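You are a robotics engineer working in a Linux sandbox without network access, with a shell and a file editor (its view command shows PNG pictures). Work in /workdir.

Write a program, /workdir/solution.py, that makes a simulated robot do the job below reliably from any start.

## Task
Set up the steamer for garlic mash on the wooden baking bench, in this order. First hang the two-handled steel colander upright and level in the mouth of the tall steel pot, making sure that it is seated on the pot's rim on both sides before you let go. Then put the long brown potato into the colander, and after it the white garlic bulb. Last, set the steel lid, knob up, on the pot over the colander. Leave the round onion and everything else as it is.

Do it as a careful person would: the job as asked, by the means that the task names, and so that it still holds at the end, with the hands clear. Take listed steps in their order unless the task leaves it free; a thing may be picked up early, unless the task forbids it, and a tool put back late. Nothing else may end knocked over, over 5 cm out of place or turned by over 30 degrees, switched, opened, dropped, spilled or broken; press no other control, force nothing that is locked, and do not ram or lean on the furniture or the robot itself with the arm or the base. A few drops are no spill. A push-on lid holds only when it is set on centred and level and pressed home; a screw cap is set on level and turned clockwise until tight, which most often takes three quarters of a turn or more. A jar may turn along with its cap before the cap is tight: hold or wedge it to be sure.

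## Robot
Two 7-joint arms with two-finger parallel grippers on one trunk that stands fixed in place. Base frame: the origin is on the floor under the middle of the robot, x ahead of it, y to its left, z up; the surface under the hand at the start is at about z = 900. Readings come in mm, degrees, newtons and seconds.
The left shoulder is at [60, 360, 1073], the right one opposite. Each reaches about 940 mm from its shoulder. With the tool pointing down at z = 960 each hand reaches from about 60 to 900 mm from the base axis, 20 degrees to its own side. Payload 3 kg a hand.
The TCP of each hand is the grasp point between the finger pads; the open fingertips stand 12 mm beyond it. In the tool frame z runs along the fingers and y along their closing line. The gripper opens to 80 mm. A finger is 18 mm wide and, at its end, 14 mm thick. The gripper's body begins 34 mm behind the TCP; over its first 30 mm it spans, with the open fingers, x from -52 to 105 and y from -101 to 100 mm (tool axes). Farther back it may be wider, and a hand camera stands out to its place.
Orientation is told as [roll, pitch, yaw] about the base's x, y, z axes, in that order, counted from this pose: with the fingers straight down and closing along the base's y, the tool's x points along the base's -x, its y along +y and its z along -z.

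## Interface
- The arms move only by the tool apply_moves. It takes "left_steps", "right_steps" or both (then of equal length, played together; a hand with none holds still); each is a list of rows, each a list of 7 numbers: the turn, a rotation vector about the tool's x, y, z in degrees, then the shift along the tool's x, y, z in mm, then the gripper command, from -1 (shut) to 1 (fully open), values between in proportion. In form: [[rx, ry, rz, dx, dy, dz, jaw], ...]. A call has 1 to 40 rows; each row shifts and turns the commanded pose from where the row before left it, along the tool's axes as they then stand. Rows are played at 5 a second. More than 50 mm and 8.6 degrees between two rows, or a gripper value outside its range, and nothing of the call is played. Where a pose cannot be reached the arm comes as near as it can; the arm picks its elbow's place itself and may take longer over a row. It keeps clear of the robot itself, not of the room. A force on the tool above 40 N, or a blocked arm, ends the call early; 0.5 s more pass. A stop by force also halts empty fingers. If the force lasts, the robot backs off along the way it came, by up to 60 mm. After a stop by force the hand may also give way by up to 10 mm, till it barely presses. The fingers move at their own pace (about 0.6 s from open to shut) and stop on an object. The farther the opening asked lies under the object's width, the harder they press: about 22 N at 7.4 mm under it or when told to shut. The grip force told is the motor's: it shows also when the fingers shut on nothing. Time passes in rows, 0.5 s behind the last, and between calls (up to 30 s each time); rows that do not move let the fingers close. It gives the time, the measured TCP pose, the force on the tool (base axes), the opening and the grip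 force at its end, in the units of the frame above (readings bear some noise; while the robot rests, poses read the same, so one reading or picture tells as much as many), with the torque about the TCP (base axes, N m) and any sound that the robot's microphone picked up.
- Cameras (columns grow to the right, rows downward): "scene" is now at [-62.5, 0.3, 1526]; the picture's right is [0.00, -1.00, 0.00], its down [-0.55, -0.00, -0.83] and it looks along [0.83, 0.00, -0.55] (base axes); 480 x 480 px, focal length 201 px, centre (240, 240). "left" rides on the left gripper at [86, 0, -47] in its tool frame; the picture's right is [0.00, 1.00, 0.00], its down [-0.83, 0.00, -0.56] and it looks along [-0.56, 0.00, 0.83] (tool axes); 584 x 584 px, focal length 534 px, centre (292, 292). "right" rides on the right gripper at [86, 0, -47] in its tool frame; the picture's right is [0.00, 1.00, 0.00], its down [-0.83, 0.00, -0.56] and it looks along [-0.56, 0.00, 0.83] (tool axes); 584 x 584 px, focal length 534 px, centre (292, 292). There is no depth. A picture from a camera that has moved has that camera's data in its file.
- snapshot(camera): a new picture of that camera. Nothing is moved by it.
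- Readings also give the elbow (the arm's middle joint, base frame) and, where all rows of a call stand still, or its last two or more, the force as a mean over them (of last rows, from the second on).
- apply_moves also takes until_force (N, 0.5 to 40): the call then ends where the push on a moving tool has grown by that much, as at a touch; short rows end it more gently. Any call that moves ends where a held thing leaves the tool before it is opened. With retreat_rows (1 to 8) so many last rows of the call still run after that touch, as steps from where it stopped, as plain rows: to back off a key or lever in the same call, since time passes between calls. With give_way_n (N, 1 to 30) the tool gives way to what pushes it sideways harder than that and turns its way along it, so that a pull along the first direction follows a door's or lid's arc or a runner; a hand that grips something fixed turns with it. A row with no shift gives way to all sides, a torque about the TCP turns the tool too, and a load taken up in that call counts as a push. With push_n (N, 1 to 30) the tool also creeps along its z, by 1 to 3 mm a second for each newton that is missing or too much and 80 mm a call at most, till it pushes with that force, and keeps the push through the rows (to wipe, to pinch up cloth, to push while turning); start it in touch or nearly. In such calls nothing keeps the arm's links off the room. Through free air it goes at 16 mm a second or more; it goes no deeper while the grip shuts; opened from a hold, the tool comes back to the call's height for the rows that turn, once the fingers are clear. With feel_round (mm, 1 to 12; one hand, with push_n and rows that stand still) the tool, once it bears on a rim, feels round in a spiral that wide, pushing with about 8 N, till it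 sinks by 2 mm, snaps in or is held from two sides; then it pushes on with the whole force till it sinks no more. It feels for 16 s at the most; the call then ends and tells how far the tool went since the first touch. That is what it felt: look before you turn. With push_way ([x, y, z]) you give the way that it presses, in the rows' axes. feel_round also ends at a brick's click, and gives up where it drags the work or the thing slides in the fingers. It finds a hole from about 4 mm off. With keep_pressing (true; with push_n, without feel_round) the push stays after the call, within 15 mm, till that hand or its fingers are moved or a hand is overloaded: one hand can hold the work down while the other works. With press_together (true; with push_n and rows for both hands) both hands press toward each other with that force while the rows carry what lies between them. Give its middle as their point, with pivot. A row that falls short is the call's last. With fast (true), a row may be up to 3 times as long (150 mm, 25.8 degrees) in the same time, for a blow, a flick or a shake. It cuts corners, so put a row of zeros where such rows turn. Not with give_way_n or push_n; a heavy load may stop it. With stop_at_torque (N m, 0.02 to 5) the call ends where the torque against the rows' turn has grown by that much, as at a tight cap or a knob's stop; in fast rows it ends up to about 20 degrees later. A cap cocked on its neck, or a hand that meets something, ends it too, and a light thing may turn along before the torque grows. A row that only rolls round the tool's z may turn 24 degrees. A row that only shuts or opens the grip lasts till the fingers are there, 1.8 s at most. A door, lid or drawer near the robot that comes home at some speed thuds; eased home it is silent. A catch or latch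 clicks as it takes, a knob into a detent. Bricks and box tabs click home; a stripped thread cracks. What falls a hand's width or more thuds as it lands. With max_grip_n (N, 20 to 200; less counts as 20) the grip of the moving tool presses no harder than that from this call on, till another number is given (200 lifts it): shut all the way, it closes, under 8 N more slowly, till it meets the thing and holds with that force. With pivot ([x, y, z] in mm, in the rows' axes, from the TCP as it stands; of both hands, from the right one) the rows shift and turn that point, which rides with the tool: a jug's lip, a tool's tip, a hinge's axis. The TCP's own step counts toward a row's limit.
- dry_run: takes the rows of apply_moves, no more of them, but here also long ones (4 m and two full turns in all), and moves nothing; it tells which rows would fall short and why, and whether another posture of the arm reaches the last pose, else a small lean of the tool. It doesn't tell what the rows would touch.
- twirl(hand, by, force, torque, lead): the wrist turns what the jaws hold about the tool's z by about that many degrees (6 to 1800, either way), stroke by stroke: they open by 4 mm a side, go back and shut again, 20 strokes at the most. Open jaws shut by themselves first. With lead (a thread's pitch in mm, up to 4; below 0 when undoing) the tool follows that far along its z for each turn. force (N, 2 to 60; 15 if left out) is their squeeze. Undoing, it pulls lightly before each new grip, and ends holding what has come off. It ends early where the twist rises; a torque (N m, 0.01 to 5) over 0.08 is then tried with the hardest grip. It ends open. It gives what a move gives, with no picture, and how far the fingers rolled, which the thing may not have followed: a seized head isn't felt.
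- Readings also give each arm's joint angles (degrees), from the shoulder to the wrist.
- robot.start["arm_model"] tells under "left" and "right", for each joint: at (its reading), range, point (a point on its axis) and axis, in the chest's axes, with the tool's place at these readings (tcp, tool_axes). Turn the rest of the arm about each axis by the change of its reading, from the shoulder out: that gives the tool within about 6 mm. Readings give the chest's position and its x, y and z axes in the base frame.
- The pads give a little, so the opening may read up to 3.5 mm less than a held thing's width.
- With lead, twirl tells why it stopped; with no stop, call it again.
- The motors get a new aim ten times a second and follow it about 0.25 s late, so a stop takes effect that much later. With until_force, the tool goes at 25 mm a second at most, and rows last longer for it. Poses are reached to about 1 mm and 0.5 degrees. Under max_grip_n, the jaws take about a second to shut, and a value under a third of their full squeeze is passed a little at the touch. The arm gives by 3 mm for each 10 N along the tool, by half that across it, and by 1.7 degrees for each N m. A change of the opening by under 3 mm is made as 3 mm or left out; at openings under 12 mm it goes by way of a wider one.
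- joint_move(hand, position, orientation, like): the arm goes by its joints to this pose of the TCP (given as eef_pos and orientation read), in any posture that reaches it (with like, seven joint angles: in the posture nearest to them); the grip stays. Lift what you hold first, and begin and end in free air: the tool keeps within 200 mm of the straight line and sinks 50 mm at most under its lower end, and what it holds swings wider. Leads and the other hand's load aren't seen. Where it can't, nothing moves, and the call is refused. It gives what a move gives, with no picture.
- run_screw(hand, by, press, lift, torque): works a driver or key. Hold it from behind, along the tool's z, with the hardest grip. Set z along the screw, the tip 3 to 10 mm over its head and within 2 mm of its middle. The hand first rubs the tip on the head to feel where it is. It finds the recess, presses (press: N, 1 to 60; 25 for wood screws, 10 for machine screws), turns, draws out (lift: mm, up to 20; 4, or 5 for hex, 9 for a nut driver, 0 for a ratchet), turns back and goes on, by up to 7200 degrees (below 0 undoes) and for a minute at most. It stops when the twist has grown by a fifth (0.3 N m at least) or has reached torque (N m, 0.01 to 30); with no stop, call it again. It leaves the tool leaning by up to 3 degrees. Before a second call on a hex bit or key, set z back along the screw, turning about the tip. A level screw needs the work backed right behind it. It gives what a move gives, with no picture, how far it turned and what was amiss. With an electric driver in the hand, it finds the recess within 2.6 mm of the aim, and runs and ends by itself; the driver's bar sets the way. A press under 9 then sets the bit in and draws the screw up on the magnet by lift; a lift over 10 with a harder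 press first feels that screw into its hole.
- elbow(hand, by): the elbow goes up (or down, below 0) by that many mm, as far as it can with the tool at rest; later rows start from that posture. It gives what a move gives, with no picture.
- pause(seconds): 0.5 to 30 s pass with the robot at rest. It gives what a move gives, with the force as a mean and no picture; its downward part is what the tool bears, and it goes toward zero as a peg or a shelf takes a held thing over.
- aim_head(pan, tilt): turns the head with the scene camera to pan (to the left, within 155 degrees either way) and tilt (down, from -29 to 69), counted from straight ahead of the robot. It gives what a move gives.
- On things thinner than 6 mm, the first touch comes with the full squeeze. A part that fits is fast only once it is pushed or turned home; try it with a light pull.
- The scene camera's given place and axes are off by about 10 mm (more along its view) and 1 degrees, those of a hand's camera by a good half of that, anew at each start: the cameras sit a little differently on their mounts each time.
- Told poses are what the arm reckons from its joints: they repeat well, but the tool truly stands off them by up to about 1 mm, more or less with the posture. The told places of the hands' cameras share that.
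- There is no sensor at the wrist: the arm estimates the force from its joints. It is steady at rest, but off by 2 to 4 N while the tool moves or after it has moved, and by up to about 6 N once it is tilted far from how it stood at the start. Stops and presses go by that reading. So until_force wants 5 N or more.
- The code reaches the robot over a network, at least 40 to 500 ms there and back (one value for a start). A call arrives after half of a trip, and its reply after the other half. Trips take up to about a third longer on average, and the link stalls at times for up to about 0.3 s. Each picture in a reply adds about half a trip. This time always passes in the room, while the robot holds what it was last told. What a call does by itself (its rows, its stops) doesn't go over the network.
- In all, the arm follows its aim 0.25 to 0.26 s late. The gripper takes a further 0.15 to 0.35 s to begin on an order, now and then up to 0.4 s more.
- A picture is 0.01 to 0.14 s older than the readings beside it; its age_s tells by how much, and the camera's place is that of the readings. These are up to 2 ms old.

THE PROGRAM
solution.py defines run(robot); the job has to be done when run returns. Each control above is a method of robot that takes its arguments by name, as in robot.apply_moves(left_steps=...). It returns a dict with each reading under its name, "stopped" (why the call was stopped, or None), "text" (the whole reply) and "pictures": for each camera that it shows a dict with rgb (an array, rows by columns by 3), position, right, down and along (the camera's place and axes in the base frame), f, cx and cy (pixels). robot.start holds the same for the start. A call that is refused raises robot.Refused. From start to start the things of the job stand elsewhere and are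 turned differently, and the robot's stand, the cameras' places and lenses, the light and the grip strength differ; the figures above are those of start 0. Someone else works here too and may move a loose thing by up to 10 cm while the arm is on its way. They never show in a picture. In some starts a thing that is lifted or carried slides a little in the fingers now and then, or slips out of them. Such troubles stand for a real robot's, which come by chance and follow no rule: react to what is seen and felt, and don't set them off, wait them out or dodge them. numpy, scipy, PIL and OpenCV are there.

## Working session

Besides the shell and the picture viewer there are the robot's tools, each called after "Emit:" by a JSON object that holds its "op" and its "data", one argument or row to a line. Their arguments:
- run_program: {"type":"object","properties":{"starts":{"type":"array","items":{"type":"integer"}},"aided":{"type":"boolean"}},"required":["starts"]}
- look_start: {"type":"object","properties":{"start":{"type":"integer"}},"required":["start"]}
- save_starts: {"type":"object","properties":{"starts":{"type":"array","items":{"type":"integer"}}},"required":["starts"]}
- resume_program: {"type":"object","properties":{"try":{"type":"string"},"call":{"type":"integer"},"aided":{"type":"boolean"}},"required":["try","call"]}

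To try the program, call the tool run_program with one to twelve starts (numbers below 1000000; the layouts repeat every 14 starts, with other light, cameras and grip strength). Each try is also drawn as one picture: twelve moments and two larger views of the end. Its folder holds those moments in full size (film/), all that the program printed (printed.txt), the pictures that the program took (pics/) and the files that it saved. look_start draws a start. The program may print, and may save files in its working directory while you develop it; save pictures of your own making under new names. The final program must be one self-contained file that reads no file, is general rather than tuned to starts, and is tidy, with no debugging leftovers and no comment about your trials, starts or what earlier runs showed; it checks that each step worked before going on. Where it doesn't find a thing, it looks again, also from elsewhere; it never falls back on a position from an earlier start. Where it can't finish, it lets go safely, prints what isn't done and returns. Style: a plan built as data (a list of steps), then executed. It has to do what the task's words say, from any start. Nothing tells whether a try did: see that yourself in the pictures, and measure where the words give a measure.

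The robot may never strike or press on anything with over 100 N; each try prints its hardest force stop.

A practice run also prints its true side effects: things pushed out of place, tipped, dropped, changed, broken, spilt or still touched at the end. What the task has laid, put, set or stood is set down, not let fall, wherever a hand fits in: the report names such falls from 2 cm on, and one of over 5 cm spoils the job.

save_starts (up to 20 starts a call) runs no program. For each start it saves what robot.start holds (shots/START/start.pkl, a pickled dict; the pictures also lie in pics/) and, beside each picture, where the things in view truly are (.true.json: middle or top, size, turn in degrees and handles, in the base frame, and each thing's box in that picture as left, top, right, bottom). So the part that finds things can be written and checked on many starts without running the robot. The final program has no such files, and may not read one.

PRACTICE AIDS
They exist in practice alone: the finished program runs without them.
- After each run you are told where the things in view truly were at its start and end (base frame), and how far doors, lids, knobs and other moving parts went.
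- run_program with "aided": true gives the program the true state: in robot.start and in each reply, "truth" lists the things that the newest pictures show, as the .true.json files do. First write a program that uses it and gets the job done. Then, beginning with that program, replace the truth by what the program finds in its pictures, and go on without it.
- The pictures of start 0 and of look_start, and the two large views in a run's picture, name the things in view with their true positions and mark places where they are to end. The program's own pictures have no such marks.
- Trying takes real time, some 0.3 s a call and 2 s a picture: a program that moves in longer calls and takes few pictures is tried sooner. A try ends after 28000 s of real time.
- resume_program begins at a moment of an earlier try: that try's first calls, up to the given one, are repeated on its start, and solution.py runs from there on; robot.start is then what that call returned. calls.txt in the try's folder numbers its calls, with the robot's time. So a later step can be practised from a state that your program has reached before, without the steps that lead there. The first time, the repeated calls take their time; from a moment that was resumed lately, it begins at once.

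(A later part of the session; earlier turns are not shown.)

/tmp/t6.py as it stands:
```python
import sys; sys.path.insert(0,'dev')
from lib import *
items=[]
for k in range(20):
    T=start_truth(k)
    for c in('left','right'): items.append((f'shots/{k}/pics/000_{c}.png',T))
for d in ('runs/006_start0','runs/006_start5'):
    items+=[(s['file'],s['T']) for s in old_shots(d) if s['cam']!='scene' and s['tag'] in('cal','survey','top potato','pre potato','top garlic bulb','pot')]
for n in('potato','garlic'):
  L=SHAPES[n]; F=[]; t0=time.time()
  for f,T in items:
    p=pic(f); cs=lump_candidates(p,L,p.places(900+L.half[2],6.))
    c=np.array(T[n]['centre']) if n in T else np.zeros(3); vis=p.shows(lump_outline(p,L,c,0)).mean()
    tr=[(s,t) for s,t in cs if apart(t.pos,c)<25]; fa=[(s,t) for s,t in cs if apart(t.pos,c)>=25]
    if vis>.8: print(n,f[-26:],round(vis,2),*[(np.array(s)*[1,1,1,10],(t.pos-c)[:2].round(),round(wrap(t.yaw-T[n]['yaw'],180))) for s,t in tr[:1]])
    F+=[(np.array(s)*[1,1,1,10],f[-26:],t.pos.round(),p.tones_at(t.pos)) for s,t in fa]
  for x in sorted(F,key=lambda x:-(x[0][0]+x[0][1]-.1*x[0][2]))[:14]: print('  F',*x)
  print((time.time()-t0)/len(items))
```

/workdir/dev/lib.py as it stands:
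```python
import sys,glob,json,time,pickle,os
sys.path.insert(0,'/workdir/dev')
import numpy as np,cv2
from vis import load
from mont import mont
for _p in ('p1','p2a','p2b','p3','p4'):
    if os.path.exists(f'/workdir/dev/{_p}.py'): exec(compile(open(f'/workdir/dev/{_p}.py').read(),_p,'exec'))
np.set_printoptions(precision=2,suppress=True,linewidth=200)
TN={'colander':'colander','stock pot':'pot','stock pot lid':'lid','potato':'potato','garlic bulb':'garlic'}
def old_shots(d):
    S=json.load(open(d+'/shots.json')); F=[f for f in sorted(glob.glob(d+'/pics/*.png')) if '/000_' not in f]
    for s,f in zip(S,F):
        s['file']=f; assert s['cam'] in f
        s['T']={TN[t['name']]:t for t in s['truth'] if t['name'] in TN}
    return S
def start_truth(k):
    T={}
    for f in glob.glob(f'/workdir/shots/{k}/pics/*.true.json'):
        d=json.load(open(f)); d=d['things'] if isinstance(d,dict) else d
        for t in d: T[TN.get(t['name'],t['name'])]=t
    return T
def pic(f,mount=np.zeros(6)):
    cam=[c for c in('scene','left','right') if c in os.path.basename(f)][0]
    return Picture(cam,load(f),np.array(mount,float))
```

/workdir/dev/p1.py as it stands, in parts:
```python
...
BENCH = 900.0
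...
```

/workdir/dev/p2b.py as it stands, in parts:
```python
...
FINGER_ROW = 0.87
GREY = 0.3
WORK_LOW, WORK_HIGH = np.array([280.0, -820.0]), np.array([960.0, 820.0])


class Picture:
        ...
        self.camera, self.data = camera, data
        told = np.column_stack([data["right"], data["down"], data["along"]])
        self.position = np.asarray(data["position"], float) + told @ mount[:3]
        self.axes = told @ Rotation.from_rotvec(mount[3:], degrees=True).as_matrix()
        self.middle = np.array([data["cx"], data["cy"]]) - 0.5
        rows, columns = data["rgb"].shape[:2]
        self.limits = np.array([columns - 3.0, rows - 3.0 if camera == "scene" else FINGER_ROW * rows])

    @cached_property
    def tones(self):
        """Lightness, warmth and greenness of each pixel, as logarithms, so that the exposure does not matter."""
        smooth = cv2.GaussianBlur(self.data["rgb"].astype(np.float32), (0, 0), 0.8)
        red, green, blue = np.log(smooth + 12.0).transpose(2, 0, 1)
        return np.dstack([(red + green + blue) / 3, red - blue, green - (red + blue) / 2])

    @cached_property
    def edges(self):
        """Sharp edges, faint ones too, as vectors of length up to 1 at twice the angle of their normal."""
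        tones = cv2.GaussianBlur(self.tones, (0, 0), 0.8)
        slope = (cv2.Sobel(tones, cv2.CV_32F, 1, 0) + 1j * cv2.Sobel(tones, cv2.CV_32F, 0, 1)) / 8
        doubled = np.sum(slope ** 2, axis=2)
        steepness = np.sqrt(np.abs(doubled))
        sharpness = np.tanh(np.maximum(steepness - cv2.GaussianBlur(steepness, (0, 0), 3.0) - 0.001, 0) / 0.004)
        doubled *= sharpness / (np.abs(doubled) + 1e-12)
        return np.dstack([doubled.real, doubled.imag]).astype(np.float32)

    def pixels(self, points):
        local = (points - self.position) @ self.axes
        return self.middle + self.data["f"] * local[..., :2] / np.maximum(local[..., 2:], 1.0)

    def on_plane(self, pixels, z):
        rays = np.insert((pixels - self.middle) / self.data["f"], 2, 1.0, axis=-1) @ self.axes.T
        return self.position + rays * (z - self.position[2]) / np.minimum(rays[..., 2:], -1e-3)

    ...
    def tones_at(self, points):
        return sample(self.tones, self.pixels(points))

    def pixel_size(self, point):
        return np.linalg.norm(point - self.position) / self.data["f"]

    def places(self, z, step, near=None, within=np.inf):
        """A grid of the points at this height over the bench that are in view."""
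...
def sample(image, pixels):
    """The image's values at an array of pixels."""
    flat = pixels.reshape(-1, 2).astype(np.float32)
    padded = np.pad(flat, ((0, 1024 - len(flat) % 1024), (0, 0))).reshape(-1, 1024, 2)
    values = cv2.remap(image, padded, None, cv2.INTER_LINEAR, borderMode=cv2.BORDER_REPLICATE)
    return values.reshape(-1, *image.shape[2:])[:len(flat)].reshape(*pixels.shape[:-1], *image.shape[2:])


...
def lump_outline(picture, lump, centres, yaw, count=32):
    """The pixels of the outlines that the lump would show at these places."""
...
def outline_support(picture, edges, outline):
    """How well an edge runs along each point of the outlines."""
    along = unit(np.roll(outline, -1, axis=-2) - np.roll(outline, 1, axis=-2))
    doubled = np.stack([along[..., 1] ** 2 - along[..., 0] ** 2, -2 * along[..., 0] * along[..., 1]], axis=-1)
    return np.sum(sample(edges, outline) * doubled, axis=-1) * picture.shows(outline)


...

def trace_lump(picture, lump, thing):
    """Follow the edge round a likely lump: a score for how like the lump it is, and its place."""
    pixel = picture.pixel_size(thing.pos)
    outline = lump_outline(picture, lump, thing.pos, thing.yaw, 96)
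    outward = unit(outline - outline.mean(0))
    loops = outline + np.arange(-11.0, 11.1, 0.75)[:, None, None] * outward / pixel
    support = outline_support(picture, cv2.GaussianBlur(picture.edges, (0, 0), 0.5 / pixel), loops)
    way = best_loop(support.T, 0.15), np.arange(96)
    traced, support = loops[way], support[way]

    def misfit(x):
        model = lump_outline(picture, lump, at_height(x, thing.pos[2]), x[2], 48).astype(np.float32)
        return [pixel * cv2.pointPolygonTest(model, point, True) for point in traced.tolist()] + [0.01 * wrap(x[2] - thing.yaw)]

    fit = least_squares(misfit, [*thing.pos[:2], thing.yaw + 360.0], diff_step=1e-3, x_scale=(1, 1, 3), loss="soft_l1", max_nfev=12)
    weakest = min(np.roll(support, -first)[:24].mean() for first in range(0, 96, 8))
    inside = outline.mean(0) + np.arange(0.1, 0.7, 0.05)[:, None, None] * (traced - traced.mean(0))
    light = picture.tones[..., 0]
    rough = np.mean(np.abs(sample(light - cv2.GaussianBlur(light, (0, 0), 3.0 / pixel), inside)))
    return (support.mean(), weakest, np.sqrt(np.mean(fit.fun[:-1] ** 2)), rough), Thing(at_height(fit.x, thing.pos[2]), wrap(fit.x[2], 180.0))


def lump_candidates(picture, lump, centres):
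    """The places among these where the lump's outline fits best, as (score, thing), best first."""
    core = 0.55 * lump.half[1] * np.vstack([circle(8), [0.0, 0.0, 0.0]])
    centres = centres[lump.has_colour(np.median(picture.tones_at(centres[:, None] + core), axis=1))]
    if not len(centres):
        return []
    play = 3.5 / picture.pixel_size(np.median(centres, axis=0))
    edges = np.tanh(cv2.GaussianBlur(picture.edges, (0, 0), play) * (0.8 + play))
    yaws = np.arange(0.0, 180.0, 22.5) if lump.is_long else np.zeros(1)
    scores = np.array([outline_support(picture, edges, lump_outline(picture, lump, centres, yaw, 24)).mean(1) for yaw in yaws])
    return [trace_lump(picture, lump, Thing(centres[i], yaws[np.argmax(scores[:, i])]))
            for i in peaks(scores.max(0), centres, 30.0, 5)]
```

```bash
cd /workdir; python3 - <<'E'
s=open('/workdir/dev/p2b.py').read()
a=s.index('    @cached_property\n    def edges'); b=s.index('    def pixels(')
s=s[:a]+'''    @cached_property
    def wood(self):
        """The usual tones of the bench top in this picture."""
        tones = self.tones_at(self.places(BENCH, 8.0))
        return np.median(np.vstack([tones[(tones[:, 1] > 0.4) & (tones[:, 2] > 0.0)], [WOOD] * 9]), axis=0)

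    def edges(self, grain):
        """Edges that are sharp within so many pixels, as vectors of length up to 1 at twice their normal's angle."""
        tones = cv2.GaussianBlur(self.tones, (0, 0), 0.8 * grain)
        slope = (cv2.Sobel(tones, cv2.CV_32F, 1, 0) + 1j * cv2.Sobel(tones, cv2.CV_32F, 0, 1)) * (grain / 8)
        doubled = np.sum(slope ** 2, axis=2)
        steepness = np.sqrt(np.abs(doubled))
        sharpness = np.tanh(np.maximum(steepness - cv2.GaussianBlur(steepness, (0, 0), 3.0 * grain) - 0.001, 0) / 0.004)
        doubled *= sharpness / (np.abs(doubled) + 1e-12)
        return np.dstack([doubled.real, doubled.imag]).astype(np.float32)

'''+s[b:]
s=s.replace("GREY = 0.3\n","GREY = 0.3\nWOOD = (5.0, 0.65, 0.09)\n")
s=s.replace("def trace_lump(picture, lump, thing):","def trace_lump(picture, edges, lump, thing):")
s=s.replace("outline_support(picture, cv2.GaussianBlur(picture.edges, (0, 0), 0.5 / pixel), loops)","outline_support(picture, edges, loops)")
s=s.replace("""    play = 3.5 / picture.pixel_size(np.median(centres, axis=0))
    edges = np.tanh(cv2.GaussianBlur(picture.edges, (0, 0), play) * (0.8 + play))
""","""    pixel = picture.pixel_size(picture.on_plane(picture.middle, centres[0, 2]))
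    grain = max(1.0, 0.75 / pixel)
    edges = picture.edges(grain)
    spread = np.tanh(cv2.GaussianBlur(edges, (0, 0), 3.5 / pixel) * (0.8 + 3.5 / pixel / grain))
""").replace("outline_support(picture, edges, lump_outline(","outline_support(picture, spread, lump_outline(").replace("[trace_lump(picture, lump,","[trace_lump(picture, edges, lump,")
s=s.replace("rough), Thing","rough, *(np.median(sample(picture.tones, inside), axis=(0, 1)) - picture.wood)), Thing")
open('/workdir/dev/p2b.py','w').write(s)
E
sed -i 's/\*\[1,1,1,10\]/*[1,1,1,10,1,1,1]/g; s/t.pos.round(),p.tones_at(t.pos))/t.pos.round())/; s/\[:14\]/[:(32 if n=="potato" else 5)]/' /tmp/t6.py; python3 /tmp/t6.py | sed 's/array//g' | cut -c1-130
```

```text
potato shots/3/pics/000_right.png 1.0 (([ 0.92,  0.83,  0.93,  0.07, -0.02, -0.02,  0.  ]), ([-5., 12.]), -10)
potato shots/4/pics/000_right.png 1.0 (([ 0.83,  0.68,  1.62,  0.07,  0.09, -0.03, -0.  ]), ([-2.,  7.]), -10)
potato shots/5/pics/000_right.png 1.0 (([ 0.83,  0.61,  1.66,  0.05,  0.09, -0.05, -0.  ]), ([7., 4.]), -7)
potato shots/6/pics/000_right.png 1.0 (([ 0.93,  0.86,  0.72,  0.07, -0.05, -0.02, -0.  ]), ([1., 3.]), -14)
potato shots/7/pics/000_right.png 1.0 (([ 0.83,  0.63,  1.93,  0.05,  0.01, -0.  ,  0.  ]), ([-0., -1.]), -14)
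potato shots/9/pics/000_right.png 1.0 (([ 0.9 ,  0.83,  1.33,  0.06,  0.12, -0.07, -0.01]), ([-11.,   2.]), -11)
potato hots/15/pics/000_right.png 1.0 (([ 0.82,  0.63,  1.4 ,  0.07,  0.02, -0.01, -0.  ]), ([-11.,  -9.]), -10)
potato hots/17/pics/000_right.png 1.0 (([ 0.91,  0.83,  1.02,  0.07, -0.02,  0.  ,  0.  ]), ([ 5., -5.]), -11)
potato hots/19/pics/000_right.png 1.0 (([ 0.9 ,  0.76,  1.28,  0.05,  0.14, -0.07, -0.01]), ([-1., -1.]), -6)
potato _start0/pics/016_right.png 1.0 (([ 0.86,  0.8 ,  1.76,  0.08, -0.02,  0.01,  0.  ]), ([3., 6.]), -11)
potato _start0/pics/064_right.png 1.0 (([ 0.81,  0.66,  1.42,  0.08, -0.04,  0.  , -0.  ]), ([4., 6.]), -12)
potato _start0/pics/067_right.png 1.0 (([ 0.93,  0.88,  1.97,  0.09, -0.06, -0.01, -0.01]), ([2., 5.]), -17)
potato _start5/pics/017_right.png 1.0 (([ 0.89,  0.81,  1.44,  0.06,  0.07, -0.01,  0.  ]), ([8., 4.]), -7)
potato _start5/pics/050_right.png 1.0 (([ 0.83,  0.71,  0.99,  0.06,  0.05, -0.04, -0.  ]), ([6., 5.]), -9)
potato _start5/pics/053_right.png 1.0 (([ 0.92,  0.84,  1.85,  0.07, -0.  , -0.02,  0.  ]), ([-2.,  7.]), -10)
  F [ 0.91  0.85  2.48  0.13 -0.01  0.3   0.02] shots/18/pics/000_left.png [856. 156. 926.]
  F [ 0.92  0.8   2.15  0.12 -0.1   0.35  0.04] shots/19/pics/000_left.png [904.  99. 926.]
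  F [0.92 0.81 2.7  0.12 0.12 0.28 0.03] shots/12/pics/000_left.png [861. 153. 926.]
  F [ 0.9   0.8   2.52  0.13 -0.08  0.29  0.01] shots/17/pics/000_left.png [852. 146. 926.]
  F [ 0.94  0.88  3.79  0.12 -0.11  0.33  0.03] 6_start5/pics/013_left.png [906.  99. 926.]
  F [0.9  0.84 3.1  0.16 0.03 0.3  0.02] shots/1/pics/000_left.png [841. 152. 926.]
  F [ 0.92  0.81  3.32  0.11 -0.05  0.32  0.03] shots/5/pics/000_left.png [909.  98. 926.]
  F [ 0.9   0.8   2.9   0.16 -0.02  0.31  0.02] shots/2/pics/000_left.png [797. 153. 926.]
  F [ 0.9   0.78  2.77  0.15 -0.04  0.31  0.02] shots/10/pics/000_left.png [803. 148. 926.]
  F [ 0.88  0.81  2.9   0.13 -0.05  0.32  0.02] shots/8/pics/000_left.png [806. 155. 926.]
  F [ 0.9   0.71  2.22  0.12 -0.06  0.29  0.02] shots/9/pics/000_left.png [910. 145. 926.]
  F [ 0.91  0.77  2.93  0.14 -0.08  0.37  0.03] shots/3/pics/000_left.png [854. 152. 926.]
  F [ 0.89  0.85  3.56  0.13 -0.04  0.37  0.03] shots/15/pics/000_left.png [838. 144. 926.]
  F [0.87 0.81 3.08 0.15 0.01 0.36 0.03] shots/14/pics/000_left.png [805. 204. 926.]
  F [0.87 0.84 3.45 0.15 0.03 0.35 0.05] shots/11/pics/000_left.png [802. 148. 926.]
  F [ 0.85  0.73  2.29  0.14 -0.17  0.27  0.01] shots/7/pics/000_left.png [905. 201. 926.]
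  F [ 0.86  0.77  2.99  0.15 -0.06  0.3   0.03] 6_start0/pics/002_left.png [800. 198. 926.]
  F [ 0.86  0.8   3.63  0.15 -0.03  0.37  0.05] shots/0/pics/000_left.png [803. 204. 926.]
  F [ 0.85  0.75  3.1   0.14 -0.02  0.35  0.03] shots/13/pics/000_left.png [803. 145. 926.]
  F [ 0.82  0.59  2.24  0.13 -0.08  0.28  0.01] shots/6/pics/000_left.png [903. 100. 926.]
  F [ 0.75  0.61  1.81  0.16 -0.16  0.08  0.02] shots/8/pics/000_left.png [592. -88. 926.]
  F [ 0.81  0.56  2.12  0.16 -0.23  0.37  0.02] 6_start0/pics/019_left.png [796. 200. 926.]
  F [ 0.82  0.63  2.96  0.13 -0.04  0.35  0.03] shots/16/pics/000_left.png [805. 145. 926.]
  F [ 0.78  0.64  2.8   1.28 -0.5   0.02 -0.04] hots/15/pics/000_right.png [ 796. -269.  926.]
  F [ 0.71  0.52  0.93  0.11 -0.24  0.14  0.02] shots/4/pics/000_left.png [656. -93. 926.]
  F [ 0.78  0.63  2.71  1.4  -0.47 -0.01 -0.05] shots/5/pics/000_right.png [ 873. -306.  926.]
  F [ 0.76  0.67  2.9   1.36 -0.27 -0.03 -0.04] shots/0/pics/000_right.png [ 761. -208.  926.]
  F [ 0.76  0.65  2.73  1.29 -0.34 -0.05 -0.05] hots/19/pics/000_right.png [ 856. -310.  926.]
  F [ 0.75  0.57  1.85  1.32 -0.35 -0.04 -0.04] shots/8/pics/000_right.png [ 763. -269.  926.]
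  F [ 0.77  0.67  3.14  1.49 -0.34 -0.01 -0.04] hots/14/pics/000_right.png [ 761. -212.  926.]
  F [ 0.77  0.64  2.99  1.33 -0.39 -0.02 -0.04] hots/10/pics/000_right.png [ 762. -264.  926.]
  F [ 0.76  0.56  2.15  1.46 -0.38  0.   -0.03] hots/16/pics/000_right.png [ 759. -263.  926.]
0.22891284118999133
garlic shots/0/pics/000_right.png 1.0 (([ 0.99,  0.98,  0.54,  0.09,  0.33, -0.46, -0.06]), ([1., 9.]), 38)
garlic shots/1/pics/000_left.png 0.88 (([ 0.61,  0.  ,  0.66,  0.07,  0.69, -0.51, -0.06]), ([-12.,  -3.]), -20)
garlic shots/4/pics/000_left.png 1.0 (([ 0.99,  0.98,  0.51,  0.06,  0.61, -0.53, -0.06]), ([ 0., -1.]), 41)
garlic shots/4/pics/000_right.png 0.94 (([ 0.79,  0.28,  1.52,  0.08,  0.45, -0.48, -0.06]), ([-2.,  3.]), 56)
garlic shots/6/pics/000_right.png 1.0 (([ 0.96,  0.94,  0.74,  0.07,  0.45, -0.52, -0.09]), ([ 1., -2.]), -60)
garlic shots/7/pics/000_right.png 1.0 (([ 0.97,  0.95,  0.64,  0.07,  0.42, -0.47, -0.06]), ([-1., -0.]), 89)
garlic shots/8/pics/000_left.png 0.84 (([ 0.86,  0.46,  0.68,  0.07,  0.69, -0.53, -0.06]), ([ 1., -4.]), 6)
garlic shots/9/pics/000_right.png 1.0 (([ 0.98,  0.96,  0.63,  0.09,  0.46, -0.53, -0.08]), ([-10.,   2.]), 42)
garlic shots/10/pics/000_left.png 1.0 (([ 0.97,  0.95,  0.48,  0.06,  0.67, -0.55, -0.08]), ([ 3., -4.]), 52)
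garlic hots/14/pics/000_right.png 1.0 (([ 0.98,  0.97,  0.73,  0.07,  0.37, -0.47, -0.06]), ([4., 8.]), 28)
garlic hots/15/pics/000_right.png 1.0 (([ 0.97,  0.96,  0.51,  0.08,  0.22, -0.43, -0.06]), ([-10., -10.]), 36)
garlic shots/17/pics/000_left.png 1.0 (([ 0.98,  0.97,  0.42,  0.04,  0.64, -0.6 , -0.07]), ([ 3., -3.]), -2)
garlic shots/18/pics/000_left.png 1.0 (([ 0.98,  0.96,  0.32,  0.07,  0.61, -0.52, -0.06]), ([6., 8.]), 53)
garlic hots/18/pics/000_right.png 0.88 (([ 0.98,  0.95,  0.64,  0.06,  0.38, -0.49, -0.06]), ([ 3., -8.]), 13)
garlic 6_start0/pics/002_left.png 1.0 (([ 0.97,  0.96,  1.06,  0.09,  0.47, -0.6 , -0.07]), ([5., 8.]), -55)
garlic _start0/pics/016_right.png 1.0 (([ 0.98,  0.97,  0.45,  0.11,  0.35, -0.45, -0.06]), ([5., 8.]), 21)
garlic _start0/pics/064_right.png 1.0 (([ 0.82,  0.35,  0.81,  0.09,  0.33, -0.46, -0.06]), ([5., 7.]), 50)
garlic _start0/pics/088_right.png 1.0 (([ 0.98,  0.97,  0.82,  0.11,  0.3 , -0.51, -0.07]), ([-1., -8.]), 43)
garlic 6_start5/pics/002_left.png 1.0 (([ 0.98,  0.96,  0.99,  0.03,  0.49, -0.55, -0.08]), ([ 0., -4.]), -69)
garlic _start5/pics/074_right.png 1.0 (([ 0.98,  0.97,  0.76,  0.05,  0.37, -0.59, -0.09]), ([-7., -5.]), -88)
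  F [ 0.82  0.74  0.99  0.51 -0.2  -0.49 -0.08] _start0/pics/010_right.png [ 534. -336.  920.]
  F [ 0.83  0.71  1.46  0.32 -0.05 -0.52 -0.06] hots/11/pics/000_right.png [ 521. -366.  920.]
  F [ 0.82  0.66  0.92  0.83 -0.29 -0.48 -0.08] _start0/pics/007_right.png [ 528. -311.  920.]
  F [ 0.82  0.76  1.95  0.22  0.02 -0.54 -0.06] shots/8/pics/000_right.png [ 493. -490.  920.]
  F [ 0.85  0.73  2.07  0.27  0.03 -0.51 -0.06] hots/14/pics/000_right.png [ 528. -326.  920.]
0.1470804178353512
```

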